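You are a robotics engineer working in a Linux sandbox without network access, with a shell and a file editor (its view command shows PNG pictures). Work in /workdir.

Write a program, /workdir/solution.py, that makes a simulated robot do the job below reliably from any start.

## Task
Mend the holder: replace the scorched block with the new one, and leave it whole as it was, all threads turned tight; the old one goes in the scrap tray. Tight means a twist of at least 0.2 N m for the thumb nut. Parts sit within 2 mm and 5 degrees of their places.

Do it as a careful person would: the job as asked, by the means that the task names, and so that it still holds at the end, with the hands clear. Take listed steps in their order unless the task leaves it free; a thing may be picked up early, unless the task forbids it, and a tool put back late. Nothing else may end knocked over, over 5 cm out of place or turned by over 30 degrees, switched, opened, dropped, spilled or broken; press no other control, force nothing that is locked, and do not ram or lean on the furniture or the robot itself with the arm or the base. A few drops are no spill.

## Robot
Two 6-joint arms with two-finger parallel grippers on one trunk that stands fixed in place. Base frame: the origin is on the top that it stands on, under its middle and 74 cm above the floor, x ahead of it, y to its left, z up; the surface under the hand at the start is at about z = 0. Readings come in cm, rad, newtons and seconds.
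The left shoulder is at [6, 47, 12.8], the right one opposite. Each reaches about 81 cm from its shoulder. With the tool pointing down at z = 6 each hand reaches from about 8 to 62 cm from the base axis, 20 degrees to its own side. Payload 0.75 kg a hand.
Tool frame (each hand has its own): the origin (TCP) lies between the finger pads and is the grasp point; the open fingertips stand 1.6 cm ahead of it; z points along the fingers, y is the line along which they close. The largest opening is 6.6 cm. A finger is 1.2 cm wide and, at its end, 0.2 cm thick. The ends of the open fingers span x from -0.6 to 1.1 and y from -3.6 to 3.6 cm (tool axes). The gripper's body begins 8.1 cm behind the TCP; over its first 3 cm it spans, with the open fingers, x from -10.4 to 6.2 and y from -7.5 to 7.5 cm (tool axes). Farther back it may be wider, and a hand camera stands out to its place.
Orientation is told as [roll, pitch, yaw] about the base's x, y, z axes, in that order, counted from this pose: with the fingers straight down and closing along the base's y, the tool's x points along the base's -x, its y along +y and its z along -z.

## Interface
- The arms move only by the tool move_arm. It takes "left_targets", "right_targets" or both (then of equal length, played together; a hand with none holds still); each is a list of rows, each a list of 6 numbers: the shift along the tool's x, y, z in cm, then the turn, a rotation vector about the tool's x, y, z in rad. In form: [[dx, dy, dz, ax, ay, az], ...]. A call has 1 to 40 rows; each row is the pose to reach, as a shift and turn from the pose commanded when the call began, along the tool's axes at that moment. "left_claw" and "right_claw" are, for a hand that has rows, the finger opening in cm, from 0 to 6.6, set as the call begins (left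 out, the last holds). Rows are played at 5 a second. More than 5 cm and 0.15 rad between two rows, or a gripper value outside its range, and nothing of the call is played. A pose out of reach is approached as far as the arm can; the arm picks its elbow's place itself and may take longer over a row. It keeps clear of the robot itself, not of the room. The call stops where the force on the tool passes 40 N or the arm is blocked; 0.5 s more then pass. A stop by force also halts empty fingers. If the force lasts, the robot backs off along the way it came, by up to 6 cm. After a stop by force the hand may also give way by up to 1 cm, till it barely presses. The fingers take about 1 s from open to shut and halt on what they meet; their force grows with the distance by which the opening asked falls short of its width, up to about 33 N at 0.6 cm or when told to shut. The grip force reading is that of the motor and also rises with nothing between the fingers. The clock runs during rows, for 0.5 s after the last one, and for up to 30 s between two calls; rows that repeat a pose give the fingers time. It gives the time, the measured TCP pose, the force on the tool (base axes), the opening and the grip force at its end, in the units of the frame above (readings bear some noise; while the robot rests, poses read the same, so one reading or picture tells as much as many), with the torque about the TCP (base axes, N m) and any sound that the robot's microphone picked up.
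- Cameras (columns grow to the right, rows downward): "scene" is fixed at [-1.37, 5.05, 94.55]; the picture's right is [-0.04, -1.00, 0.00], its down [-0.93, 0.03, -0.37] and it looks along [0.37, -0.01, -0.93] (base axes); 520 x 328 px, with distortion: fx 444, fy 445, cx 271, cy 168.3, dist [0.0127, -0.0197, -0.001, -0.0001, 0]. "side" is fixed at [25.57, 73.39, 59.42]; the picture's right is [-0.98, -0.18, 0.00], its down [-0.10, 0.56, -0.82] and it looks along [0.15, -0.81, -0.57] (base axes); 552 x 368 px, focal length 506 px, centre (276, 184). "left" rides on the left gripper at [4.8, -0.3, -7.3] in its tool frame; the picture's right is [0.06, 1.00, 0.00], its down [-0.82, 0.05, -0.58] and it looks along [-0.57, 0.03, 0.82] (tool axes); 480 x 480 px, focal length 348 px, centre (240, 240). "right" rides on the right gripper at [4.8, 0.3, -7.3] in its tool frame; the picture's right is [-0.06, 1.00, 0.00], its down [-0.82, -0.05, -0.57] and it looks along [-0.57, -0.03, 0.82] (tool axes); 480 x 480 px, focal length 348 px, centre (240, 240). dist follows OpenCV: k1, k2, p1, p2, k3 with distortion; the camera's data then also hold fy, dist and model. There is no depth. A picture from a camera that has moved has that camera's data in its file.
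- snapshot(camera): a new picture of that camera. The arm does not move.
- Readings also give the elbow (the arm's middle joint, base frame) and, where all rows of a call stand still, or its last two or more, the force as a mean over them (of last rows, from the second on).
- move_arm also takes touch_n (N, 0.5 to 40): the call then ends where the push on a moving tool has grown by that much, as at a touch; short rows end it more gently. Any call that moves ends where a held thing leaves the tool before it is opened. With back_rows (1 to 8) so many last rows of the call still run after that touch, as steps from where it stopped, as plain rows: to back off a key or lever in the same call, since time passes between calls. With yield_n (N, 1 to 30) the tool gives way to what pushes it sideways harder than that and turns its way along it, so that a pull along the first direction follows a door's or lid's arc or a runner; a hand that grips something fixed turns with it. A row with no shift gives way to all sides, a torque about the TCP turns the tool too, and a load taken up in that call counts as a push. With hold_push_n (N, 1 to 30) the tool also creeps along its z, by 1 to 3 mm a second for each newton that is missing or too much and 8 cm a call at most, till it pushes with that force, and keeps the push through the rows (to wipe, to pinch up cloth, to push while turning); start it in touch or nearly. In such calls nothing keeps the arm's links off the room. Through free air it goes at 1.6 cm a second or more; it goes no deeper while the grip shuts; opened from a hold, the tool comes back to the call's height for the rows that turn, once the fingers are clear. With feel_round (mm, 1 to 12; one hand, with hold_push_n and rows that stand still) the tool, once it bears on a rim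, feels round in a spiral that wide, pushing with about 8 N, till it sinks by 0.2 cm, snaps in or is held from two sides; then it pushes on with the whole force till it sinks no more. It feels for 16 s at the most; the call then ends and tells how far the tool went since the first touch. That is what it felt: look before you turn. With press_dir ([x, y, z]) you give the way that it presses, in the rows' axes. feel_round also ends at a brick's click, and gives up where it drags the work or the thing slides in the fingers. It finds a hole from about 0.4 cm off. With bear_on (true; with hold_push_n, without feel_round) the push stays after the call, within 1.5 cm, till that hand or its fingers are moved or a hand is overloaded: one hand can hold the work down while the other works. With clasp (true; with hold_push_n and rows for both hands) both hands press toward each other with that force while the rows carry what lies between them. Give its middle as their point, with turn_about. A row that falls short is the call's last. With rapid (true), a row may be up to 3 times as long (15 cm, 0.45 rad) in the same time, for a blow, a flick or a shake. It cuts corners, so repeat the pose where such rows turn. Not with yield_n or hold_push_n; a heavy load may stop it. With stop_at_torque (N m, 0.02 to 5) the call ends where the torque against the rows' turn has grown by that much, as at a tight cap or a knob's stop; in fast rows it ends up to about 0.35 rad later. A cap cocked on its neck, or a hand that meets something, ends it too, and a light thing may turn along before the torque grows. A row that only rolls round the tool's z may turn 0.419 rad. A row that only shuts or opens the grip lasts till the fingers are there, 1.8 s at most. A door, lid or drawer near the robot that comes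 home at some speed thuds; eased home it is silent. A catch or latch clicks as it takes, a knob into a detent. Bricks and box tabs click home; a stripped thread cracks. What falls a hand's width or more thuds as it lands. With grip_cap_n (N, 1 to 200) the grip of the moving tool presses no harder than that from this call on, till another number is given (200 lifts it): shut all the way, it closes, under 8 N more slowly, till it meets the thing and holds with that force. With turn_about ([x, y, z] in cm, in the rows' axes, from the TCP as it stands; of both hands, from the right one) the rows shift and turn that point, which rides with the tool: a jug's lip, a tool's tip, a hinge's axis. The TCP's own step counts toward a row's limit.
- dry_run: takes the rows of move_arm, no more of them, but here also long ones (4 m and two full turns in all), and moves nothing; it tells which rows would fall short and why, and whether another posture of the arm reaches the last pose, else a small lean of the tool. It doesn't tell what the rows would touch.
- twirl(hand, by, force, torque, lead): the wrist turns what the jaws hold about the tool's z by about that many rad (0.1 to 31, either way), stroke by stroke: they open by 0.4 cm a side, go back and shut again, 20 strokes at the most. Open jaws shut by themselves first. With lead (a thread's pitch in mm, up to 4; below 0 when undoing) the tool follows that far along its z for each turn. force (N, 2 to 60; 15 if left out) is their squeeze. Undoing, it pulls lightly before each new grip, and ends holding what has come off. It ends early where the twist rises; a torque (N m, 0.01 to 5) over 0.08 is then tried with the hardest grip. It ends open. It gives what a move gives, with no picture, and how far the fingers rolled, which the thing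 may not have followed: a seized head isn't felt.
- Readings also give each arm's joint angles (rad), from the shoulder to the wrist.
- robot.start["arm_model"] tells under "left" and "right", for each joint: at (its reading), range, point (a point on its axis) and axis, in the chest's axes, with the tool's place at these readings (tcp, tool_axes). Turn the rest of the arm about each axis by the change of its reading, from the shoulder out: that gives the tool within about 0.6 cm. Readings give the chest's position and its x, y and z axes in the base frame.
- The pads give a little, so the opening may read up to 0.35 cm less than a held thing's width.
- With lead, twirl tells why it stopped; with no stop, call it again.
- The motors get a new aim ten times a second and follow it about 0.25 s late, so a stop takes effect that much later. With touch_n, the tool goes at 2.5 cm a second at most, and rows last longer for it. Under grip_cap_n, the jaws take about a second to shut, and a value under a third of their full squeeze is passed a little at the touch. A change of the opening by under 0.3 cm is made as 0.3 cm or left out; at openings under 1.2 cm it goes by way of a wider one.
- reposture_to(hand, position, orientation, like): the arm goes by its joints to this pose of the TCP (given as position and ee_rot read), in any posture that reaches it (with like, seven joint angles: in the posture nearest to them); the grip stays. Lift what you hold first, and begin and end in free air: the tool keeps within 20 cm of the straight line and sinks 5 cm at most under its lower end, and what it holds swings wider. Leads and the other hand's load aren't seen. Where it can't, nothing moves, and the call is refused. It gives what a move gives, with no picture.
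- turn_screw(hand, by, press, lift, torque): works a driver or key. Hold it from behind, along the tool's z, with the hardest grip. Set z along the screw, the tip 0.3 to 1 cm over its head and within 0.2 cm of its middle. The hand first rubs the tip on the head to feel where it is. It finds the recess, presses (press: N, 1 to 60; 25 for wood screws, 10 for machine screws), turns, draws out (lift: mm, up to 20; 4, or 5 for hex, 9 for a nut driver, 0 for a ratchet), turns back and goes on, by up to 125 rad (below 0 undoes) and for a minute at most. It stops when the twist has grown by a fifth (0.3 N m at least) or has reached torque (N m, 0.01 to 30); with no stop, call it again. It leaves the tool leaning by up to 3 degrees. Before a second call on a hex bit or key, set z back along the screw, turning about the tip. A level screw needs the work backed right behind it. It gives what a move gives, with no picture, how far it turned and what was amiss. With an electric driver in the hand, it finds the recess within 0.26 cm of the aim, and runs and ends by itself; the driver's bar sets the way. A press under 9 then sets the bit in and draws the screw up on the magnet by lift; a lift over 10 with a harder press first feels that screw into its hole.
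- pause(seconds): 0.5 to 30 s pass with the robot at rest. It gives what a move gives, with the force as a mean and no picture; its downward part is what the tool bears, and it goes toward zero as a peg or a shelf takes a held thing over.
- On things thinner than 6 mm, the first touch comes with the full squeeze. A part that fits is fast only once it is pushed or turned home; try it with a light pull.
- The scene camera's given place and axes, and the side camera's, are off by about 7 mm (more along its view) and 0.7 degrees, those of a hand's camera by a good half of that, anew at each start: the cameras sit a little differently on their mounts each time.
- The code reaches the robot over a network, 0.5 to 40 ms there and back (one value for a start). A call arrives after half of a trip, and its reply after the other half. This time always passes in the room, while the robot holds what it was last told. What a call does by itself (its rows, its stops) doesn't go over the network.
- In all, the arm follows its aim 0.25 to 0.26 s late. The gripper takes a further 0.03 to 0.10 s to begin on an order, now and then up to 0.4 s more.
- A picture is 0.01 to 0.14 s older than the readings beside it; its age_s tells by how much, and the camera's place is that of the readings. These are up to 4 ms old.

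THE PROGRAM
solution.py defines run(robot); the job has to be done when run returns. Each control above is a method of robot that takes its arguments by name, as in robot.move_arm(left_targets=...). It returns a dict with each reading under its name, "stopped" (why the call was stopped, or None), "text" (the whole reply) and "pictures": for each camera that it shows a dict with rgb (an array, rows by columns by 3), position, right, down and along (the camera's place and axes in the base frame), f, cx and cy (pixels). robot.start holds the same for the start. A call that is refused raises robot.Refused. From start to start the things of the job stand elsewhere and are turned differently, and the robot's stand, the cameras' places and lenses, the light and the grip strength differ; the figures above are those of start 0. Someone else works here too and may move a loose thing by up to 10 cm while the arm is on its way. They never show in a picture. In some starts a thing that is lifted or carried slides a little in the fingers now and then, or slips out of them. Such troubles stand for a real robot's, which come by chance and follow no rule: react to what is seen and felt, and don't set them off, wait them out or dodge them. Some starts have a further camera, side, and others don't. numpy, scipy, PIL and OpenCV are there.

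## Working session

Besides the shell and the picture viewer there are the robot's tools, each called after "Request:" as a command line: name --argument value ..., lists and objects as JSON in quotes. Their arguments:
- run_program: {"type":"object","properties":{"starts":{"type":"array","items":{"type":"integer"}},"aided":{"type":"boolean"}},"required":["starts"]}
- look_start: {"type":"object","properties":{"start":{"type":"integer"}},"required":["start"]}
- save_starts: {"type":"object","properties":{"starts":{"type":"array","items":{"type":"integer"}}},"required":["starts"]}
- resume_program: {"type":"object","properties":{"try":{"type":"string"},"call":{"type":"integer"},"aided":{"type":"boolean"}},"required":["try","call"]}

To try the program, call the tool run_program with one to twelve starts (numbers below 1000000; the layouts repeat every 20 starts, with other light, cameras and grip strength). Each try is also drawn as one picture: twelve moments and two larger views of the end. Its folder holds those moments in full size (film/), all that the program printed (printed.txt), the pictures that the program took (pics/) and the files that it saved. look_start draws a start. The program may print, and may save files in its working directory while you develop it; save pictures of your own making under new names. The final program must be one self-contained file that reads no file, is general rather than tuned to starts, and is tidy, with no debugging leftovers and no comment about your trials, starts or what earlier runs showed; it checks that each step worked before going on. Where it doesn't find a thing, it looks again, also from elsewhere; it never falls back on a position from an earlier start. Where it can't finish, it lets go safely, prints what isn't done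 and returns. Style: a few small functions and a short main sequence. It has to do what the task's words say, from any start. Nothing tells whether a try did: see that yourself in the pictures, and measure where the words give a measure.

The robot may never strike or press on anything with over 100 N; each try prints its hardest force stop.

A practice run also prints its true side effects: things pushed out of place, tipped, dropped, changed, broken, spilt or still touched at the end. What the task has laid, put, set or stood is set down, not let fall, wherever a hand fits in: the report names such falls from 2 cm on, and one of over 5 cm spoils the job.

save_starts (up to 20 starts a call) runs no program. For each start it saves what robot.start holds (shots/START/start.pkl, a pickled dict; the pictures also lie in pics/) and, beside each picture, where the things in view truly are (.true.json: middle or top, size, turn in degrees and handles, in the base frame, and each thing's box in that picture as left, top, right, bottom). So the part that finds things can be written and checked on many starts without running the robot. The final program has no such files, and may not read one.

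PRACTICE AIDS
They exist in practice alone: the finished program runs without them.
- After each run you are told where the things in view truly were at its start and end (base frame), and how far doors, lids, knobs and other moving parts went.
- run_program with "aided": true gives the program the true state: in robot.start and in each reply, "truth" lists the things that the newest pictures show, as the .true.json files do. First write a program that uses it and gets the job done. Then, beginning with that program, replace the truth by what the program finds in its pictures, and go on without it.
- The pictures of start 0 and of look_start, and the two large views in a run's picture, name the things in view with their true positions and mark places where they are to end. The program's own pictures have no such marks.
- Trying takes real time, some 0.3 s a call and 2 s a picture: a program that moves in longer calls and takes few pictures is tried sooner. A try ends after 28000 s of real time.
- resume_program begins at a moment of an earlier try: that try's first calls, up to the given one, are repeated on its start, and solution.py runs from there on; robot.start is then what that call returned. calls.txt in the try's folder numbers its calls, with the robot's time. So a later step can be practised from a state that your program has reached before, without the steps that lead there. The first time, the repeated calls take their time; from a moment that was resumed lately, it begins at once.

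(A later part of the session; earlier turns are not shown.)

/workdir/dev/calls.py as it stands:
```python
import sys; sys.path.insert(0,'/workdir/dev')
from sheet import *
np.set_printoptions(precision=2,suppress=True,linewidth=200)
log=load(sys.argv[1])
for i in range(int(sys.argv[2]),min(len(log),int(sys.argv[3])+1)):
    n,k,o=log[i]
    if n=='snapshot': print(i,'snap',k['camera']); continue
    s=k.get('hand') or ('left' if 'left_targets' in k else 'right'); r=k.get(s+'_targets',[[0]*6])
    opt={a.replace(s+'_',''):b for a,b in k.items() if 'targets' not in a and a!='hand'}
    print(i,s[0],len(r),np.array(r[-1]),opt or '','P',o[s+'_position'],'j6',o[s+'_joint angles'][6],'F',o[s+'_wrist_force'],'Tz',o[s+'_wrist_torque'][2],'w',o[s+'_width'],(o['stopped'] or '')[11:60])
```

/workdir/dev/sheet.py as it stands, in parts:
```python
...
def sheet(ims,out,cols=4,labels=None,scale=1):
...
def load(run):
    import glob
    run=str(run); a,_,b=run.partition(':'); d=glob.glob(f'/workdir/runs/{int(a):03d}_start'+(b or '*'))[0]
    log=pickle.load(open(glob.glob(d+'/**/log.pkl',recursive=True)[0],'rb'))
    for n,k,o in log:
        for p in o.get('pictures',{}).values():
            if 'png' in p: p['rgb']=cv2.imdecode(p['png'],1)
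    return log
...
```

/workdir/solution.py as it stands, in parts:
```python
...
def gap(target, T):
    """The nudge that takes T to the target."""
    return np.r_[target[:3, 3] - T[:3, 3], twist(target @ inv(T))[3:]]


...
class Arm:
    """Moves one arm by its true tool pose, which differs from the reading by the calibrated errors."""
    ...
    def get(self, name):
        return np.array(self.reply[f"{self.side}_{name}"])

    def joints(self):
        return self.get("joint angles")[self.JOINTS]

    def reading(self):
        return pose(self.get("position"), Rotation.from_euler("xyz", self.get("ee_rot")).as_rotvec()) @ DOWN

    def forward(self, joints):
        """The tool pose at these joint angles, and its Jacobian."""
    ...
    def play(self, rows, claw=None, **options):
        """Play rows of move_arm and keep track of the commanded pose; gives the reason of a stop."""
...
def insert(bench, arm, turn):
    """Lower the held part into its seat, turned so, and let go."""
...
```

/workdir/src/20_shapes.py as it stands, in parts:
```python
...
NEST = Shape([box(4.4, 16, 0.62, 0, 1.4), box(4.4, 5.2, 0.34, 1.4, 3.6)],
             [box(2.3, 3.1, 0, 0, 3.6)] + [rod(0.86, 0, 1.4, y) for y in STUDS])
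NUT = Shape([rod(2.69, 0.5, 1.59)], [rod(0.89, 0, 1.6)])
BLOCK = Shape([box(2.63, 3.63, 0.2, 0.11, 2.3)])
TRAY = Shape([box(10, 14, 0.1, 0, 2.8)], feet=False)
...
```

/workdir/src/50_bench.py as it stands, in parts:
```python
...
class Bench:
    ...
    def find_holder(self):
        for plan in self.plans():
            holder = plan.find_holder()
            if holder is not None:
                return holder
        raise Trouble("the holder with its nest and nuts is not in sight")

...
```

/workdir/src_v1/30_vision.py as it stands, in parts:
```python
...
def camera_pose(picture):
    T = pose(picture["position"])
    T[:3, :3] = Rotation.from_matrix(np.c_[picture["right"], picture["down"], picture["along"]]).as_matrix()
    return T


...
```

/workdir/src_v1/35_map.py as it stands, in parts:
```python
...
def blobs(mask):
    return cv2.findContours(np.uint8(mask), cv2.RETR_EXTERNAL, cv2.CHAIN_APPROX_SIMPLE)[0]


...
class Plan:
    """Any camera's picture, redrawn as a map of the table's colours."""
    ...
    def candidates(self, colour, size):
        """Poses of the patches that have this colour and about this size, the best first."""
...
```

Request:
run_program --starts '[31,32,33,34,35,36,37,38]' --aided true

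```text
start 31: the program ran to its end; ended at 446 s after 327 calls; force stops 0; side effects: none; picture: runs/016_start31/film.png
truly, at the start (base frame, cm): block middle [48.5, 21.0, 1.7], turned 173.0 degrees; connector nest middle [29.5, 0.0, 4.2], turned -90.0 degrees; thumb nut middle [29.5, 6.4, 4.6], turned -90.0 degrees; thumb nut middle [29.5, -6.4, 4.6], turned -90.0 degrees; scorched block middle [29.5, 0.0, 3.1], turned -90.0 degrees; scrap tray top [23.6, -22.8, 0.4], turned -125.0 degrees; scrap tray middle [23.6, -22.8, 1.4], turned -125.0 degrees; test holder leaflet middle [55.5, -9.0, 13.3], turned -84.0 degrees
truly, at the end (base frame, cm): block middle [48.5, 21.0, 1.7], turned 173.0 degrees; connector nest middle [19.0, 6.8, 1.8], turned -90.0 degrees; thumb nut middle [30.3, 15.3, 0.8], turned -169.0 degrees; thumb nut middle [20.1, -6.7, 0.8], turned -171.0 degrees; scorched block middle [23.7, -22.9, 2.1], turned -125.0 degrees; scrap tray top [23.6, -22.8, 0.4], turned -125.0 degrees; parts bin middle [37.0, -57.0, 5.0], turned -92.0 degrees; scrap tray middle [23.6, -22.8, 1.4], turned -125.0 degrees
[251] Trouble: the new block is out of reach
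[266] Trouble: the new block is out of reach
[281] Trouble: the new block is out of reach
[296] Trouble: the new block is out of reach
[311] Trouble: the new block is out of reach
[327] Trouble: the new block is not in sight
Not done: fit the new block; fit the nest; screw a thumb nut on tight; screw a thumb nut on tight; check the result

start 32: the program ran to its end; ended at 757 s after 555 calls; force stops 1, the hardest at 43 N; side effects: none; picture: runs/016_start32/film.png
truly, at the start (base frame, cm): block middle [37.3, 18.1, 1.7], turned 98.0 degrees; connector nest middle [29.5, 0.0, 4.2], turned -90.0 degrees; thumb nut middle [29.5, 6.4, 4.6], turned -90.0 degrees; thumb nut middle [29.5, -6.4, 4.6], turned -90.0 degrees; scorched block middle [29.5, 0.0, 3.1], turned -90.0 degrees; scrap tray top [27.3, -23.5, 0.4], turned -94.0 degrees; scrap tray middle [27.3, -23.5, 1.4], turned -94.0 degrees; test holder leaflet middle [60.6, -4.4, 13.3], turned -91.0 degrees
truly, at the end (base frame, cm): block middle [29.5, 0.0, 3.1], turned 90.0 degrees; connector nest middle [29.6, 0.0, 4.2], turned -90.0 degrees; thumb nut middle [29.9, 15.4, 0.8], turned -168.0 degrees; thumb nut middle [29.5, -6.4, 4.6], turned 78.0 degrees; scorched block middle [27.1, -24.8, 2.1], turned -94.0 degrees; scrap tray top [27.3, -23.5, 0.4], turned -94.0 degrees; parts bin middle [37.0, -57.0, 5.0], turned -92.0 degrees; parts bin middle [37.0, 56.0, 5.0], turned -88.0 degrees; scrap tray middle [27.3, -23.5, 1.4], turned -94.0 degrees; harness clip middle [63.9, -54.6, 1.2], turned -20.0 degrees
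[403] Trouble: the hand met something while turning a thumb nut
[439] Trouble: the hand met something while turning a thumb nut
[467] Trouble: the hand met something while turning a thumb nut
[495] Trouble: the hand met something while turning a thumb nut
[521] Trouble: the hand met something while turning a thumb nut
[550] Trouble: the hand met something while turning a thumb nut
Not done: screw a thumb nut on tight; screw a thumb nut on tight; check the result

start 33: the program ran to its end; ended at 442 s after 352 calls; force stops 0; side effects: none; picture: runs/016_start33/film.png
truly, at the start (base frame, cm): block middle [16.9, 22.2, 1.7], turned -148.0 degrees; connector nest middle [24.5, 15.0, 4.2], turned -90.0 degrees; thumb nut middle [24.5, 21.4, 4.6], turned -90.0 degrees; thumb nut middle [24.5, 8.6, 4.6], turned -90.0 degrees; scorched block middle [24.5, 15.0, 3.1], turned -90.0 degrees; scrap tray top [28.8, -3.2, 0.4], turned -82.0 degrees; parts bin middle [32.0, -42.0, 5.0], turned -92.0 degrees; harness clip middle [58.9, -39.6, 1.2], turned -20.0 degrees; parts bin middle [61.0, -42.0, 5.0], turned -88.0 degrees; harness clip middle [61.1, -44.8, 1.2], turned 10.0 degrees; test holder leaflet middle [51.5, 20.8, 13.3], turned -78.0 degrees; harness clip middle [67.0, -41.8, 1.2], turned -82.0 degrees; parts bin middle [32.0, 71.0, 5.0], turned -88.0 degrees
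truly, at the end (base frame, cm): block middle [24.5, 15.0, 3.1], turned -90.0 degrees; connector nest middle [24.6, 15.0, 4.2], turned -90.0 degrees; thumb nut middle [24.9, 30.9, 0.8], turned -169.0 degrees; thumb nut middle [26.3, 8.7, 4.6], turned -168.0 degrees; scorched block middle [28.8, -2.9, 2.1], turned -82.0 degrees; scrap tray top [28.8, -3.2, 0.4], turned -82.0 degrees; parts bin middle [32.0, -42.0, 5.0], turned -92.0 degrees; parts bin middle [32.0, 71.0, 5.0], turned -88.0 degrees; test holder leaflet middle [51.5, 20.8, 13.3], turned -78.0 degrees; harness clip middle [58.9, -39.6, 1.2], turned -20.0 degrees; harness clip middle [61.1, -44.8, 1.2], turned 10.0 degrees; parts bin middle [61.0, -42.0, 5.0], turned -88.0 degrees
[342] Trouble: the thumb nut slipped out of the fingers
[348] Trouble: the thumb nut is out of reach
[349] Trouble: the thumb nut is out of reach
[350] Trouble: the thumb nut is out of reach
[351] Trouble: the thumb nut is out of reach
[352] Trouble: the thumb nut is out of reach
Not done: screw a thumb nut on tight; screw a thumb nut on tight; check the result

start 34: the program ran to its end; ended at 738 s after 549 calls; force stops 0; side effects: th nut is still touched; picture: runs/016_start34/film.png
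truly, at the start (base frame, cm): block middle [21.3, 13.3, 1.7], turned -80.0 degrees; connector nest middle [29.5, 10.0, 4.2], turned -90.0 degrees; thumb nut middle [29.5, 16.4, 4.6], turned -90.0 degrees; thumb nut middle [29.5, 3.6, 4.6], turned -90.0 degrees; scorched block middle [29.5, 10.0, 3.1], turned -90.0 degrees; scrap tray top [38.4, -10.7, 0.4], turned -105.0 degrees; scrap tray middle [38.4, -10.7, 1.4], turned -105.0 degrees; test holder leaflet middle [61.2, 21.4, 13.3], turned -92.0 degrees
truly, at the end (base frame, cm): block middle [29.5, 10.0, 3.1], turned -90.0 degrees; connector nest middle [29.5, 10.0, 4.2], turned -90.0 degrees; thumb nut middle [29.5, 16.4, 4.6], turned -52.0 degrees; thumb nut middle [29.5, 3.6, 4.6], turned 69.0 degrees; scorched block middle [38.3, -10.9, 2.1], turned -105.0 degrees; scrap tray top [38.5, -10.7, 0.4], turned -105.0 degrees; parts bin middle [37.0, -47.0, 5.0], turned -92.0 degrees; scrap tray middle [38.5, -10.7, 1.4], turned -105.0 degrees; test holder leaflet middle [61.2, 21.4, 13.3], turned -92.0 degrees; harness clip middle [63.9, -44.6, 1.2], turned -20.0 degrees
Trouble: row 1 steps farther than a row can; nothing moved
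[448] Trouble: the thumb nut is not where it was
[547] Trouble: the hand met something while turning a thumb nut
~~~~~~~~~~~~~~~~^^^^^^^^^^^^^^^^^^^^^^^^^^^^^^^^^^^^^^^^^^^^^^^^^^^^^^
  File "solution.py", line 1190, in g
    o=f(**k); s.log.append((name,k,o))
           ~~~~~~~~~~~~^^
Refused: row 1 steps farther than a row can; nothing moved

start 35: the program ran to its end; ended at 887 s after 647 calls; force stops 0; side effects: none; picture: runs/016_start35/film.png
truly, at the start (base frame, cm): block middle [32.8, 9.7, 1.7], turned -67.0 degrees; connector nest middle [24.5, 10.0, 4.2], turned -90.0 degrees; thumb nut middle [24.5, 16.4, 4.6], turned -90.0 degrees; thumb nut middle [24.5, 3.6, 4.6], turned -90.0 degrees; scorched block middle [24.5, 10.0, 3.1], turned -90.0 degrees; scrap tray top [21.7, -12.0, 0.4], turned -57.0 degrees; scrap tray middle [21.7, -12.0, 1.4], turned -57.0 degrees; test holder leaflet middle [52.9, 17.8, 13.3], turned -89.0 degrees; parts bin middle [32.0, 66.0, 5.0], turned -88.0 degrees; wire coil middle [63.0, 67.0, 1.4], turned 79.0 degrees
truly, at the end (base frame, cm): block middle [24.5, 10.0, 3.1], turned -90.0 degrees; connector nest middle [24.5, 10.0, 4.2], turned -90.0 degrees; thumb nut middle [24.5, 16.4, 4.6], turned 118.0 degrees; thumb nut middle [24.5, 3.6, 4.6], turned 83.0 degrees; scorched block middle [22.5, -13.5, 2.1], turned -57.0 degrees; scrap tray top [21.7, -12.0, 0.4], turned -57.0 degrees; parts bin middle [32.0, -47.0, 5.0], turned -92.0 degrees; parts bin middle [32.0, 66.0, 5.0], turned -88.0 degrees; harness clip middle [58.9, -44.6, 1.2], turned -20.0 degrees; scrap tray middle [21.7, -12.0, 1.4], turned -57.0 degrees; test holder leaflet middle [52.9, 17.8, 13.3], turned -89.0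 degrees; parts bin middle [61.0, -47.0, 5.0], turned -88.0 degrees; harness clip middle [61.1, -49.8, 1.2], turned 10.0 degrees
[409] Trouble: the hand met something while turning a thumb nut
[436] Trouble: the hand met something while turning a thumb nut
[547] Trouble: the hand met something while turning a thumb nut
[564] Trouble: the hand met something while turning a thumb nut
[587] Trouble: the hand met something while turning a thumb nut
[613] Trouble: the hand met something while turning a thumb nut
The holder is mended.

start 36: the program ran to its end; ended at 886 s after 642 calls; force stops 0; side effects: th nut is still touched; picture: runs/016_start36/film.png
truly, at the start (base frame, cm): block middle [21.7, 13.7, 1.7], turned -128.0 degrees; connector nest middle [29.5, 0.0, 4.2], turned -90.0 degrees; thumb nut middle [29.5, 6.4, 4.6], turned -90.0 degrees; thumb nut middle [29.5, -6.4, 4.6], turned -90.0 degrees; scorched block middle [29.5, 0.0, 3.1], turned -90.0 degrees; scrap tray top [28.1, -24.5, 0.4], turned -117.0 degrees; test holder leaflet middle [54.4, 4.2, 13.3], turned -93.0 degrees; scrap tray middle [28.1, -24.5, 1.4], turned -117.0 degrees
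truly, at the end (base frame, cm): block middle [29.5, 0.0, 3.1], turned -90.0 degrees; connector nest middle [29.5, 0.0, 4.2], turned -90.0 degrees; thumb nut middle [29.9, 16.1, 0.8], turned -171.0 degrees; thumb nut middle [29.5, -6.4, 4.6], turned -107.0 degrees; scorched block middle [27.6, -25.5, 2.1], turned -117.0 degrees; scrap tray top [28.1, -24.5, 0.4], turned -117.0 degrees; scrap tray middle [28.1, -24.5, 1.4], turned -117.0 degrees; parts bin middle [37.0, 56.0, 5.0], turned -88.0 degrees; test holder leaflet middle [54.4, 4.2, 13.3], turned -93.0 degrees
Trouble: row 1 steps farther than a row can; nothing moved
Trouble: row 1 steps farther than a row can; nothing moved
Trouble: row 1 steps farther than a row can; nothing moved
[533] Trouble: a thumb nut sits askew in the fingers
[638] Trouble: the hand met something while turning a thumb nut
~~~~~~~~~~~~~~~~^^^^^^^^^^^^^^^^^^^^^^^^^^^^^^^^^^^^^^^^^^^^^^^^^^^^^^
  File "solution.py", line 1190, in g
    o=f(**k); s.log.append((name,k,o))
           ~~~~~~~~~~~~^^
Refused: row 1 steps farther than a row can; nothing moved

start 37: the program ran to its end; ended at 785 s after 587 calls; force stops 1, the hardest at 48 N; side effects: none; picture: runs/016_start37/film.png
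truly, at the start (base frame, cm): block middle [18.5, 2.8, 1.7], turned -38.0 degrees; connector nest middle [24.5, 10.0, 4.2], turned -90.0 degrees; thumb nut middle [24.5, 16.4, 4.6], turned -90.0 degrees; thumb nut middle [24.5, 3.6, 4.6], turned -90.0 degrees; scorched block middle [24.5, 10.0, 3.1], turned -90.0 degrees; scrap tray top [27.2, -10.9, 0.4], turned -76.0 degrees; scrap tray middle [27.2, -10.9, 1.4], turned -76.0 degrees; test holder leaflet middle [53.1, 14.6, 13.3], turned -100.0 degrees; parts bin middle [32.0, -47.0, 5.0], turned -92.0 degrees
truly, at the end (base frame, cm): block middle [24.5, 10.0, 3.1], turned -90.0 degrees; connector nest middle [24.5, 10.0, 4.2], turned -90.0 degrees; thumb nut middle [15.2, 16.6, 0.8], turned -171.0 degrees; thumb nut middle [24.5, 3.6, 4.6], turned 126.0 degrees; scorched block middle [27.4, -10.8, 2.1], turned -75.0 degrees; scrap tray top [27.2, -10.9, 0.4], turned -76.0 degrees; parts bin middle [32.0, -47.0, 5.0], turned -92.0 degrees; parts bin middle [32.0, 66.0, 5.0], turned -88.0 degrees; harness clip middle [58.9, -44.6, 1.2], turned -20.0 degrees; parts bin middle [61.0, -47.0, 5.0], turned -88.0 degrees; harness clip middle [61.1, -49.8, 1.2], turned 10.0 degrees; test holder leaflet middle [53.1, 14.6, 13.3], turned -100.0 degrees; scrap tray middle [27.2, -10.9, 1.4], turned -76.0 degrees
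[444] Trouble: the hand met something while turning a thumb nut
[474] Trouble: the hand met something while turning a thumb nut
[507] Trouble: the hand met something while turning a thumb nut
[538] Trouble: the hand met something while turning a thumb nut
[561] Trouble: the hand met something while turning a thumb nut
[582] Trouble: the hand met something while turning a thumb nut
Not done: screw a thumb nut on tight; screw a thumb nut on tight; check the result

start 38: the program ran to its end; ended at 816 s after 597 calls; force stops 0; side effects: none; picture: runs/016_start38/film.png
truly, at the start (base frame, cm): block middle [32.5, 1.4, 1.7], turned 97.0 degrees; connector nest middle [24.5, 0.0, 4.2], turned -90.0 degrees; thumb nut middle [24.5, 6.4, 4.6], turned -90.0 degrees; thumb nut middle [24.5, -6.4, 4.6], turned -90.0 degrees; scorched block middle [24.5, 0.0, 3.1], turned -90.0 degrees; scrap tray top [22.9, -23.8, 0.4], turned -98.0 degrees; test holder leaflet middle [51.8, 7.5, 13.3], turned -108.0 degrees; scrap tray middle [22.9, -23.8, 1.4], turned -98.0 degrees
truly, at the end (base frame, cm): block middle [24.5, 0.0, 3.1], turned 90.0 degrees; connector nest middle [24.5, 0.0, 4.2], turned -90.0 degrees; thumb nut middle [24.5, 6.4, 4.6], turned -5.0 degrees; thumb nut middle [24.5, -6.4, 4.6], turned 5.0 degrees; scorched block middle [23.0, -24.3, 2.1], turned -98.0 degrees; scrap tray top [22.9, -23.8, 0.4], turned -98.0 degrees; parts bin middle [32.0, 56.0, 5.0], turned -88.0 degrees; parts bin middle [32.0, -57.0, 5.0], turned -92.0 degrees; scrap tray middle [22.9, -23.8, 1.4], turned -98.0 degrees; harness clip middle [58.9, -54.6, 1.2], turned -20.0 degrees; parts bin middle [61.0, -57.0, 5.0], turned -88.0 degrees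; harness clip middle [61.1, -59.8, 1.2], turned 10.0 degrees; wire coil middle [63.0, 57.0, 1.4], turned 79.0 degrees
[390] Trouble: the hand met something while turning a thumb nut
[412] Trouble: the hand met something while turning a thumb nut
[530] Trouble: the hand met something while turning a thumb nut
[560] Trouble: the hand met something while turning a thumb nut
The holder is mended.
```

```bash
cd /workdir && for s in 32 37 38; do echo == $s; sed -n '/> screw_on/,$p' runs/016_start$s/trace.txt | grep -v ' fit \| share\|survey\|straddle\|> pick' | cut -c1-170 | head -24; done; python3 dev/calls.py 16:32 396 404 | cut -c1-220
```

```text
== 32
[326] > screw_on thumb nut
[330] > start_thread thumb nut
[348] grip [-0.11 -0.    2.13] [ 1.25 -0.15]
[354] down [ 0.7  0.5 -5.6 -0.4 -0.1  0.6] [-1.4 -3.   9.2] [([29.5, -6.4, 5.3], -35.0, 0)]
[356] pull 0.02 [ -0.1   1.6 -18. ]
[363] turn 0.53 0.08 33.0 [([29.5, -6.4, 5.1], 91.0, 0)]
[370] turn 0.43 0.07 33.1 [([29.5, -6.4, 5.0], 154.0, 0)]
[377] turn 0.33 0.04 33.0 [([29.5, -6.4, 4.9], -144.0, 0)]
[384] turn 0.22 0.04 32.9 [([29.5, -6.4, 4.8], -81.0, 0)]
[390] turn 0.12 0.07 32.7 [([29.5, -6.4, 4.7], -19.0, 0)]
[396] turn 0.02 0.25 33.4 [([29.5, -6.4, 4.6], 84.0, 0)]
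[403] STOP row 6 (right hand): the held thing left the tool
[403] TROUBLE the hand met something while turning a thumb nut
[403] > let_go
[406] > screw_on thumb nut
[424] turn 0.0 0.13 32.7 [([29.5, -6.4, 4.6], 83.0, 0)]
[432] turn 0.0 0.15 32.2 [([29.5, -6.4, 4.6], 83.0, 0)]
[439] STOP row 13 (right hand): the held thing left the tool
[439] TROUBLE the hand met something while turning a thumb nut
[439] > let_go
[442] > screw_on thumb nut
[459] turn 0.0 0.29 32.9 [([29.5, -6.4, 4.6], 81.0, 0)]
[467] STOP row 6 (right hand): the held thing left the tool
[467] TROUBLE the hand met something while turning a thumb nut
== 37
[357] > screw_on thumb nut
[361] > start_thread thumb nut
[378] grip [-0.06  0.    1.99] [2.03 0.04]
[389] down [-0.3 -1.  -6.7  0.4 -0.  -0.2] [-0.3  2.2  6.9] [([24.5, 3.6, 5.3], 7.0, 0)]
[391] pull 0.08 [  1.9  -4.9 -19.9]
[400] turn 0.53 0.1 33.0 [([24.5, 3.6, 5.1], 133.0, 0)]
[409] turn 0.43 0.07 32.9 [([24.5, 3.6, 5.0], -164.0, 0)]
[415] turn 0.33 0.06 33.8 [([24.5, 3.6, 4.9], -102.0, 0)]
[423] turn 0.22 0.08 32.9 [([24.5, 3.6, 4.8], -40.0, 0)]
[430] turn 0.12 0.05 33.0 [([24.5, 3.6, 4.7], 23.0, 0)]
[436] turn 0.02 0.39 32.8 [([24.5, 3.6, 4.6], 127.0, 0)]
[444] STOP row 5 (left hand): the held thing left the tool
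[444] TROUBLE the hand met something while turning a thumb nut
[444] > let_go
[447] > screw_on thumb nut
[466] turn 0.0 0.31 32.8 [([24.5, 3.6, 4.6], 125.0, 0)]
[474] STOP row 7 (left hand): the held thing left the tool
[474] TROUBLE the hand met something while turning a thumb nut
[474] > let_go
[477] > screw_on thumb nut
[499] turn 0.0 0.35 32.2 [([24.5, 3.6, 4.6], 123.0, 0)]
[507] STOP row 7 (left hand): the held thing left the tool
[507] TROUBLE the hand met something while turning a thumb nut
[507] > let_go
== 38
[305] > screw_on thumb nut
[309] > start_thread thumb nut
[328] grip [-0.05  0.01  2.04] [0.87 0.29]
[336] down [-1.6 -2.2 -5.8 -1.   0.4  0.1] [-0.4  0.5  7.7] [([24.7, -6.1, 5.3], -32.0, 1)]
[338] pull 0.05 [  2.    3.3 -20.9]
[344] turn 0.53 0.06 33.5 [([24.5, -6.4, 5.1], 96.0, 0)]
[349] turn 0.43 0.05 32.7 [([24.5, -6.4, 5.0], 161.0, 0)]
[358] turn 0.33 0.07 33.1 [([24.5, -6.4, 4.9], -137.0, 0)]
[367] turn 0.22 0.06 33.1 [([24.5, -6.4, 4.8], -75.0, 0)]
[374] turn 0.12 0.05 33.5 [([24.5, -6.4, 4.7], -13.0, 0)]
[383] turn 0.02 0.01 33.2 [([24.5, -6.4, 4.6], 50.0, 0)]
[390] STOP row 13 (right hand): the held thing left the tool
[390] TROUBLE the hand met something while turning a thumb nut
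[390] > let_go
[393] > screw_on thumb nut
[412] STOP row 5 (right hand): the held thing left the tool
[412] TROUBLE the hand met something while turning a thumb nut
[412] > let_go
[415] > screw_on thumb nut
[432] turn 0.0 0.39 33.6 [([24.5, -6.4, 4.6], 13.0, 0)]
[439] turn 0.0 0.32 33.1 [([24.5, -6.4, 4.6], 5.0, 0)]
[443] > screw_on thumb nut
[447] > start_thread thumb nut
[469] grip [0.12 0.01 2.05] [ 1.14 -0.61]
396 snap right
397 r 1 [0. 0. 0. 0. 0. 0.] {'grip_cap_n': 34, 'claw': 3.6} P [29.45, -6.27, 6.34] j6 2.627 F [-2.4, -2.0, -1.1] Tz 0.04 w 3.57 
398 r 14 [ 0.    0.    0.    0.    0.   -5.23]  P [29.5, -6.28, 6.33] j6 -2.581 F [-0.4, -0.2, -0.2] Tz -0.03 w 3.57 
399 r 2 [-0.09  0.54 -0.46  0.    0.    0.02] {'touch_n': 12} P [29.51, -6.6, 6.15] j6 -2.588 F [1.4, 3.2, 0.2] Tz -0.03 w 3.57 
400 r 2 [ 0.38 -0.15 -0.08  0.    0.    0.01] {'touch_n': 12} P [29.68, -6.75, 6.23] j6 -2.588 F [-1.0, -1.1, -1.0] Tz 0.07 w 3.57 
401 r 2 [-0.38 -0.37  0.22 -0.   -0.   -0.01] {'touch_n': 12} P [29.58, -6.61, 6.23] j6 -2.585 F [-0.1, -0.6, -0.9] Tz 0.04 w 3.57 
402 r 1 [0. 0. 0. 0. 0. 0.] {'grip_cap_n': 34, 'claw': 0.0} P [29.56, -6.62, 6.24] j6 -2.58 F [0.1, -1.6, 0.1] Tz 0.04 w 2.58 
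403 r 13 [0.  0.  0.1 0.  0.  5.2]  P [30.95, -8.19, 6.21] j6 -0.609 F [-0.5, 0.1, -0.7] Tz -0.02 w 0.0 row 6 (right hand): the held thing left the tool;
404 r 2 [ 0.39  0.36  0.08 -0.01  0.02 -0.01]  P [30.83, -8.36, 6.12] j6 -0.611 F [1.2, 2.2, 0.1] Tz -0.01 w 0.0 
```

```bash
cd /workdir && for s in 34 36; do echo == $s; sed -n '/> screw_on/,$p' runs/016_start$s/trace.txt | grep -v ' share\|survey\|straddle\|> pick\| turn \|fit Shape' | cut -c1-170 | head -36; done; tail -22 runs/016_start34/trace.txt | grep 'line'
```

```text
== 34
[319] > screw_on thumb nut
[323] > start_thread thumb nut
[325]  fit nut 0.9 [-0.5 -0.5 -2.4  0.1 -0.  -0.1]
[327]  fit nut 0.77 [-0.5 -0.3 -1.1  0.   0.1 -0. ]
[335]  fit nut 0.8 [ 0.   0.4  0.2  1.5 -0.9 -0. ]
[335]  fit nut 0.83 [ 0.3  0.8  0.2  2.1 -1.4 -0. ]
[340]  fit nut 0.85 [ 0.3  0.2  0.6  0.  -0.4  0. ]
[340]  fit nut 0.85 [ 1.7  1.3  3.4  0.5 -1.3 -0. ]
[340] grip [ 0.03 -0.02  1.98] [-1.88  0.24]
[345] down [-0.3  0.8 -7.   0.7  0.2  0.4] [-0.7  1.7 11.7] [([29.5, 3.6, 5.3], -36.0, 0)]
[347] pull 0.04 [  0.8  -0.1 -14.4]
[400] > screw_on thumb nut
[404] > start_thread thumb nut
[406]  fit nut 0.89 [-0.1 -0.5 -2.4  0.   0.   0. ]
[408]  fit nut 0.77 [ 0.  -0.3 -0.4  0.   0.  -0. ]
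[413]  fit nut 0.78 [-0.7  0.3 -1.3  1.2 -1.1 -0. ]
[413]  fit nut 0.81 [ 0.8  0.7  1.9  1.9 -2.2 -0. ]
[418]  fit nut 0.8 [-0.2 -0.2 -0.2 -1.5  1.5  0. ]
[418]  fit nut 0.86 [ 0.9  1.1  2.   2.2 -2.2  0. ]
[418] grip [-0.07 -0.02  2.09] [0.49 0.01]
[423] down [-2.   3.1 -5.8  1.   0.5  0.1] [-0.8  1.3  8.6] [([29.8, 16.0, 5.3], -37.0, 4)]
[425] pull 0.7 [ 0.1  0.1 -1.3]
[428]  fit nut 0.88 [-0.2 -0.3  0.4 -0.2  0.1  0. ]
[428]  fit nut 0.9 [ 0.9  1.4  3.   0.7 -0.3 -0. ]
[428] grip [-0.11 -0.01  2.05] [ 0.74 -0.03]
[428] > let_go
[428] > set_down left
[432]  fit nut 0.9 [ 0.   0.1  0.1  0.4  0.1 -0. ]
[432]  fit nut 0.9 [-0.2 -0.   0.3  0.5  0.4  0. ]
[436] STOP row 7 (left hand): touch
[442] > screw_on thumb nut
[446] > start_thread thumb nut
[448]  fit nut 0.12 [-0.   2.   0.1  0.   0.   0. ]
[448] TROUBLE the thumb nut is not where it was
[448] > let_go
[451] > screw_on thumb nut
== 36
[311] > screw_on thumb nut
[315] > start_thread thumb nut
[317]  fit nut 0.91 [-0.6 -0.3 -1.7 -0.   0.   0. ]
[319]  fit nut 0.86 [-0.4 -0.4 -1.1 -0.1  0.  -0. ]
[325]  fit nut 0.87 [ 0.3 -0.2 -0.3 -0.6  0.6 -0. ]
[325]  fit nut 0.79 [ 0.2  0.   0.3  0.8 -1.9  0. ]
[330]  fit nut 0.46 [ 1.2  1.1 -1.2 -0.5  0.9  0. ]
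[330]  fit nut 0.87 [-0.3 -1.  -1.5 -0.7  0.3  0. ]
[330] grip [ 0.06 -0.    2.53] [0.98 0.06]
[338] down [-2.1 -1.6 -6.9 -0.9  0.5  0.3] [-0.2 -1.2 10.5] [([29.8, -6.2, 5.3], -40.0, 5)]
[340] pull 0.48 [ 0.1 -0.4 -1.9]
[343]  fit nut 0.81 [0.2 0.1 0.3 0.1 0.2 0. ]
[343]  fit nut 0.86 [ 1.   1.1  3.1  1.5 -1.6 -0. ]
[343] grip [0.08 0.   2.5 ] [1.04 0.27]
[343] > let_go
[343] > set_down right
[347]  fit nut 0.87 [-0.  -0.  -0.2 -0.2 -0.4 -0. ]
[347]  fit nut 0.87 [ 0.3  0.  -0.5  0.6 -2.4  0. ]
[356] STOP row 5 (right hand): touch
[362] > screw_on thumb nut
[366] > start_thread thumb nut
[368]  fit nut 0.95 [-1.   0.6 -1.5  0.   0.  -0. ]
[370]  fit nut 0.56 [-0.2  0.  -0.5 -0.   0.   0. ]
[387]  fit nut 0.84 [-0.1 -0.2 -0.7 -0.1 -1.8  0. ]
[387]  fit nut 0.79 [-0.2  0.1  0.4  0.3  2.  -0. ]
[392]  fit nut 0.81 [ 0.1  0.1  0.1  0.2 -0.3 -0. ]
[392]  fit nut 0.83 [ 1.7 -0.1  2.2 -0.3 -3.4  0. ]
[392] grip [ 0.08 -0.    2.17] [-2.09  0.27]
[403] down [-4.2 -2.8 -6.6 -0.8  0.5  0.5] [-0.3  0.8  9. ] [([30.0, -6.1, 5.3], 4.0, 4)]
[405] pull 1.04 [-1.3 -1.  -1.7]
[408]  fit nut 0.81 [-0.2  0.1  0.7  0.2  1.5  0. ]
[408]  fit nut 0.75 [ 1.8  0.2  2.4 -0.2 -4.   0. ]
[408] grip [ 0.06 -0.01  2.1 ] [-0.57  0.49]
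[408] > let_go
[408] > set_down right
[412]  fit nut 0.82 [-0.1 -0.1 -0.1 -0.5  0.3  0. ]
  File "solution.py", line 1229, in g
  File "solution.py", line 1146, in let_go
  File "solution.py", line 572, in glide
  File "solution.py", line 511, in play
  File "solution.py", line 1190, in g
```

```bash
cd /workdir && for s in 32 33 34 35 36 37 38; do grep 'press\|> insert' runs/016_start$s/trace.txt | cut -c1-110; done; grep -h 'grip\|down \[' runs/016_start3[3578]/trace.txt | cut -c1-130;  sed -n '/> screw_on/,$p' runs/016_start33/trace.txt | cut -c1-150 | head -30
```

```text
[269] > insert left
[283] press 1.03 [ -0.3   5.2 -10.3   1.5   0.6   0.3] [ 0.1 -0.1  7.7]
[292] press 0.06 [-0.7  0.7 -0.6  0.  -0.   0.7] [ 0.5 -0.5  3.3]
[310] > insert right
[319] press 0.75 [ 0.2  0.2 -7.5  0.3 -0.1 -0.6] [ 0.5 -0.6 -2.5]
[321] press 0.02 [-0.1 -0.2 -0.2 -0.6  0.3 -0.1] [-1.5 -2.4  5.1]
[277] > insert left
[286] press 0.22 [ 0.6 -0.6 -2.2  0.   0.   0. ] [0.4 0.  1.2]
[288] press 0.16 [ 0.5 -0.5 -1.6  0.7  0.2 -0. ] [-2.6  2.8 19.2]
[309] > insert left
[317] press 1.49 [ -0.4  -0.4 -14.9   0.3   0.3   0.1] [0.4 0.  0.1]
[318] press 0.51 [-0.2 -0.5 -5.1  0.2  0.3  0. ] [ 0.3 -0.2 -0.3]
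[319] press -0.03 [-0.1 -0.9  0.3  0.2  0.3  0.1] [-2.6  0.1  8.4]
[275] > insert left
[281] press 0.18 [-0.2 -0.8 -1.8 -0.2 -0.1  0.2] [ 0.4 -1.4  0.7]
[283] press 0.11 [ 0.3 -0.2 -1.1  0.2  0.3 -0.1] [-0.6  1.9 12.8]
[303] > insert left
[312] press 1.37 [ -0.   -0.5 -13.7   0.2  -0.2   0.3] [-0.2  0.  -0.3]
[313] press 0.31 [ 0.  -0.5 -3.1  0.2 -0.2  0.3] [ 0.8  1.  -0.1]
[314] press -0.1 [ 0.1 -0.6  1.   0.1 -0.   0.2] [-0.1  1.1 10. ]
[278] > insert left
[290] press 0.04 [-0.3  0.2 -0.4 -0.3 -0.3 -0.4] [ 0.7 -0.7  6.2]
[308] > insert left
[316] press 1.52 [ -0.3  -0.6 -15.2  -0.    0.2   0.1] [-0.4 -0.7 -0.7]
[317] press 0.48 [-0.2 -0.5 -4.8  0.1  0.2 -0. ] [-0.9 -1.2  1. ]
[318] press 0.01 [-0.5 -0.2 -0.1 -0.1  0.2  0.1] [-2.8  1.   7.5]
[266] > insert left
[272] press 0.38 [ 0.5  0.6 -3.8 -0.  -0.1 -0. ] [-0.5  0.3 -0.7]
[274] press 0.12 [ 0.3  0.2 -1.2  0.3 -0.1  0.6] [-1.8  3.4 11.2]
[276] press 0.12 [ 0.2  0.4 -1.2  0.1 -0.1  0.2] [-0.2  1.5 11.2]
[295] > insert right
[304] press 1.17 [  0.7   0.7 -11.7  -0.3   0.2  -0.1] [0.9 1.3 0.3]
[306] press -0.01 [-0.5  0.7  0.1 -0.4 -0.   0. ] [0.3 2.3 1.4]
[301] > insert left
[311] press 0.89 [-0.2  5.3 -8.9  1.2  0.3 -0.2] [-0.5  0.4 10.2]
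[313] press 0.87 [-0.1  6.3 -8.7  1.9  0.3 -0.2] [-2.3  2.  15.7]
[318] press 0.23 [-0.2  0.4 -2.3 -0.1  0.2 -0. ] [ 0.8 -1.3  0.6]
[320] press 0.04 [-0.7  1.1 -0.4  0.4  0.3 -0.2] [-1.   1.9 14.5]
[339] > insert left
[350] press 1.31 [  0.5   0.1 -13.1  -0.3   0.3  -0.1] [-0.2  0.2  0.5]
[351] press 0.24 [ 0.6  0.2 -2.4 -0.2  0.3 -0.2] [ 0.  -0.4  0.9]
[352] press -0.1 [ 0.4  0.   1.  -0.2  0.2 -0.1] [-1.7 -0.8 12.6]
[260] > insert right
[268] press 0.11 [-0.3  0.4 -1.1 -0.1 -0.3  0.2] [-0.9 -1.9  0.4]
[270] press 0.1 [-0.7 -0.5 -1.  -0.2  0.1 -0.2] [-1.3 -2.8 11.7]
[289] > insert right
[298] press 1.35 [ -0.8  -0.1 -13.5  -0.    0.    0.1] [0.4 0.2 0.5]
[299] press 0.16 [-0.1  0.5 -1.6  0.4 -0.1  0.2] [ 0.6 -0.4 -0.3]
[300] press -0.07 [-0.6 -0.3  0.7  0.1 -0.1  0.1] [-2.2 -2.5  7. ]
[346] grip [-0.02  0.01  2.09] [1.15 0.27]
[357] down [-0.2 -0.4 -5.7  0.4  0.1  0.1] [-1.5  3.4  7.7] [([24.5, 3.6, 5.3], -34.0, 0)]
[489] grip [-0.1   0.01  2.09] [0.74 0.11]
[498] down [ 0.4  0.2 -4.8  0.6  0.5  0.2] [-3.4  5.1 14.7] [([24.5, 16.4, 5.3], 2.0, 0)]
[378] grip [-0.06  0.    1.99] [2.03 0.04]
[389] down [-0.3 -1.  -6.7  0.4 -0.  -0.2] [-0.3  2.2  6.9] [([24.5, 3.6, 5.3], 7.0, 0)]
[328] grip [-0.05  0.01  2.04] [0.87 0.29]
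[336] down [-1.6 -2.2 -5.8 -1.   0.4  0.1] [-0.4  0.5  7.7] [([24.7, -6.1, 5.3], -32.0, 1)]
[469] grip [0.12 0.01 2.05] [ 1.14 -0.61]
[480] down [-0.5  1.8 -5.8  0.6  0.4  0.3] [-0.7  0.   7.8] [([24.6, 6.0, 5.3], -30.0, 1)]
[324] > screw_on thumb nut
[324] > survey thumb nut
[328] > start_thread thumb nut
[328] > pick thumb nut
[328] > straddle thumb nut
[330]  fit nut 0.87 [-0.   0.3 -1.2  0.   0.   0. ]
[330]  share brass 0.91
[332]  fit nut 0.82 [-0.4 -0.1 -1.   0.   0.   0. ]
[332]  share brass 0.91
[340]  fit nut 0.74 [-0.6 -0.  -0.7  0.9 -1.5 -0. ]
[340]  fit nut 0.85 [0.6 0.3 1.8 0.8 0.3 0. ]
[342] STOP row 4 (left hand): the held thing left the tool
[342] TROUBLE the thumb nut slipped out of the fingers
[342] > let_go
[345] > screw_on thumb nut
[345] > survey thumb nut
[348] > start_thread thumb nut
[348] > pick thumb nut
[348] > straddle thumb nut
[348] > pick thumb nut
[348] > straddle thumb nut
[348] TROUBLE the thumb nut is out of reach
[348] > let_go
[348] > screw_on thumb nut
[348] > survey thumb nut
[349] > start_thread thumb nut
[349] > pick thumb nut
[349] > straddle thumb nut
[349] > pick thumb nut
[349] > straddle thumb nut
```

```bash
cd /workdir && sed -n '/> fit /,$p' runs/016_start31/trace.txt | cut -c1-150 | head -12; cat dev/map1.py | head -14; cat > dev/stiff.py <<'E'
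import sys; sys.path.insert(0,'/workdir/dev'); sys.path.insert(0,'/workdir')
from sheet import *
import solution as S
np.set_printoptions(precision=2,suppress=True,linewidth=170)
class R: pass
for run in ['16:32','16:35','16:37','16:38']:
    log=load(run); r=R(); r.start=log[0][2]
    arms={s:S.Arm(r,s) for s in ('left','right')}; rows={s:[] for s in arms}
    for n,k,o in log[1:]:
        if n!='move_arm': continue
        s='left' if 'left_targets' in k else 'right'; a=arms[s]
        q0,c0,w0=a.joints(),a.command,np.r_[a.get('wrist_force')/100,a.get('wrist_torque')]; J0=a.forward(q0)[1]; l0=np.linalg.solve(J0,S.gap(c0,a.reading()))
        r.move_arm=lambda **kk:o
        a.play(k[s+'_targets'])
        if o['stopped']: continue
        J=a.forward(a.joints())[1]; l=np.linalg.solve(J,S.gap(a.command,a.reading())); w=np.r_[a.get('wrist_force')/100,a.get('wrist_torque')]
        if np.abs(a.joints()-q0)[:5].max()<0.05: rows[s].append(np.r_[l-l0,J.T@w-J0.T@w0])
    for s in rows:
        A=np.array(rows[s]); out=[]
        for j in range(6):
            b=S.least_squares(lambda k:A[:,6+j]+k[0]*A[:,j],[30],loss='soft_l1',f_scale=.05); out.append(b.x[0])
        print(run,s,len(A),np.array(out),[round(np.corrcoef(A[:,j],A[:,6+j])[0,1],2).item() for j in range(6)])
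E
python3 dev/stiff.py
```

```text
[237] > fit new block
[237] > survey new block
[251] > pick new block
[251] > straddle new block
[251] > pick new block
[251] > straddle new block
[251] TROUBLE the new block is out of reach
[251] > let_go
[251] > fit new block
[251] > survey new block
[266] > pick new block
[266] > straddle new block
import sys,pickle,glob,time,json; sys.path.insert(0,'/workdir/dev')
from sheet import *
for f in sorted(glob.glob('/workdir/src/[1-3]*.py')): exec(open(f).read())
np.set_printoptions(precision=1,suppress=True,linewidth=200,floatmode='fixed',sign=' ')
def paint(pl):
    im=pl.rgb.copy()//2
    for n,c in dict(white=(255,255,255),red=(255,0,0),brown=(160,80,0),brass=(255,220,0),blue=(0,80,255)).items(): im[pl.masks[n]]=c
    cv2.drawContours(im,blobs(pl.furniture),-1,(0,255,0),1); cv2.drawContours(im,blobs(pl.holder),-1,(255,0,255),1)
    return im[::-1,::-1]
def truth(s):
    th={}
    for f in glob.glob(f'/workdir/shots/{s%20}/pics/*.true.json'):
        for t in json.load(open(f))['things']:
            if 'centre' in t: th[t['name']]=t
16:32 left 88 [ 18.36  21.38 102.98   2.12  20.32   3.31] [-0.21, -0.55, -0.7, 0.02, -0.26, -0.65]
16:32 right 260 [28.19 29.85 83.09 14.48 40.46  3.88] [-0.38, -0.49, -0.61, -0.27, -0.64, -0.66]
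16:35 left 374 [29.08 36.18 97.36  7.72 41.15  3.72] [-0.31, -0.58, -0.73, -0.27, -0.51, -0.69]
16:35 right 12 [-16.08 -41.41  86.75  12.29  13.43   4.2 ] [0.25, -0.36, -0.67, -0.32, -0.31, -0.76]
16:37 left 348 [17.64 22.27 84.46  2.68 34.68  4.18] [-0.23, -0.52, -0.71, -0.07, -0.45, -0.68]
16:37 right 16 [ 45.05   8.16  62.48 -18.32   2.59   3.11] [-0.67, -0.46, -0.49, 0.27, -0.21, -0.49]
16:38 left 162 [ 9.08 15.24 93.8   5.96 29.52  3.15] [-0.11, -0.54, -0.8, -0.2, -0.48, -0.6]
16:38 right 210 [46.43 34.76 90.14  0.48 35.23  3.13] [-0.3, -0.54, -0.7, -0.02, -0.47, -0.57]
```

View /workdir/runs/016_start31/film.png

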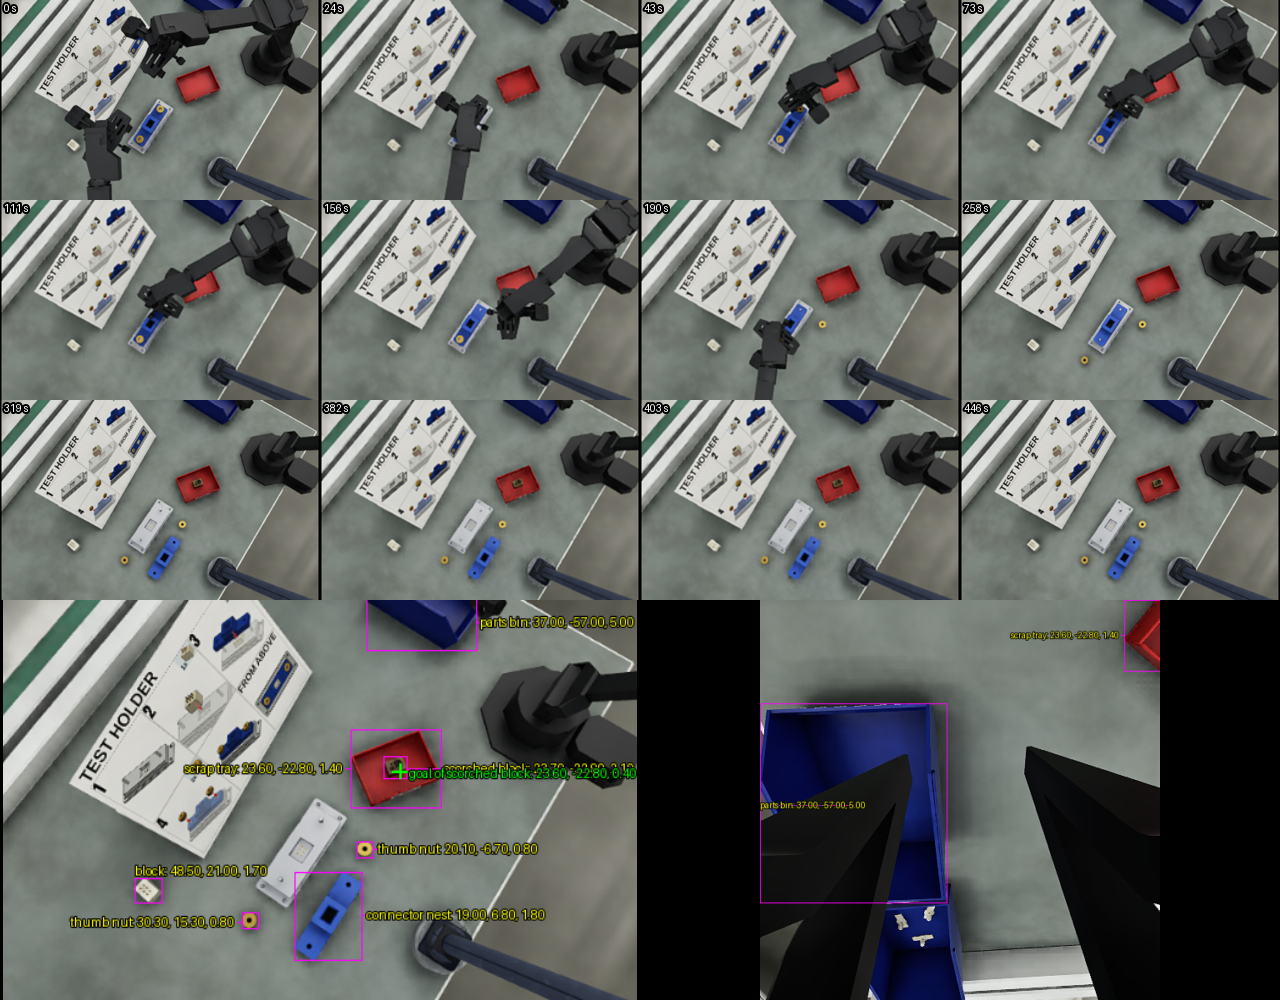

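```bash
cd /workdir && cat > dev/map2.py <<'E'
import sys; sys.path.insert(0,'/workdir/dev'); sys.path.insert(0,'/workdir')
from sheet import *
for f in sorted(__import__('glob').glob('/workdir/src/[1-3]*.py')): exec(open(f).read())
np.set_printoptions(precision=1,suppress=True,linewidth=200)
def paint(pl):
    im=pl.rgb.copy()//2
    for n,c in dict(white=(255,255,255),red=(255,0,0),brown=(160,80,0),brass=(255,220,0),blue=(0,80,255)).items(): im[pl.masks[n]]=c
    cv2.drawContours(im,blobs(pl.furniture),-1,(0,255,0),1); cv2.drawContours(im,blobs(pl.holder),-1,(255,0,255),1)
    return im[::-1,::-1]
def scenes(log): return [i for i,(n,k,o) in enumerate(log) if n=='snapshot' and k['camera']=='scene']
def plan(log,i):
    p=log[scenes(log)[0]][2]['pictures']['scene']; H=Plan(p,camera_pose(p)).find_holder()
    p=list(log[i][2]['pictures'].values())[0]; return Plan(p,camera_pose(p),H)
if __name__=='__main__':
    ims=[]
    for arg in sys.argv[1:]:
        run,c=arg.split('/'); log=load(run); i=int(c)
        if log[i][0]!='snapshot': i=min(j for j in scenes(log) if j>=i)
        pl=plan(log,i); ims+=[pl.rgb[::-1,::-1],paint(pl)]
        print(i,{c:[T[:2,3].round(1).tolist() for T in pl.candidates(c,s.size)] for c,s in dict(white=BLOCK,brown=BLOCK,brass=NUT,blue=NEST,red=TRAY).items()})
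    sheet(ims,'/workdir/view/a.png',2)
E
python3 dev/map2.py 16:31/237 16:33/345
```

```text
237 {'white': [], 'brown': [[24.8, -23.0]], 'brass': [[31.2, 15.7], [20.9, -6.5]], 'blue': [[19.9, 7.1]], 'red': [[24.4, -22.7]]}
348 {'white': [], 'brown': [[29.5, -4.4]], 'brass': [[28.0, 7.7], [25.4, 29.3]], 'blue': [[25.6, 13.5]], 'red': [[29.5, -4.7]]}
```

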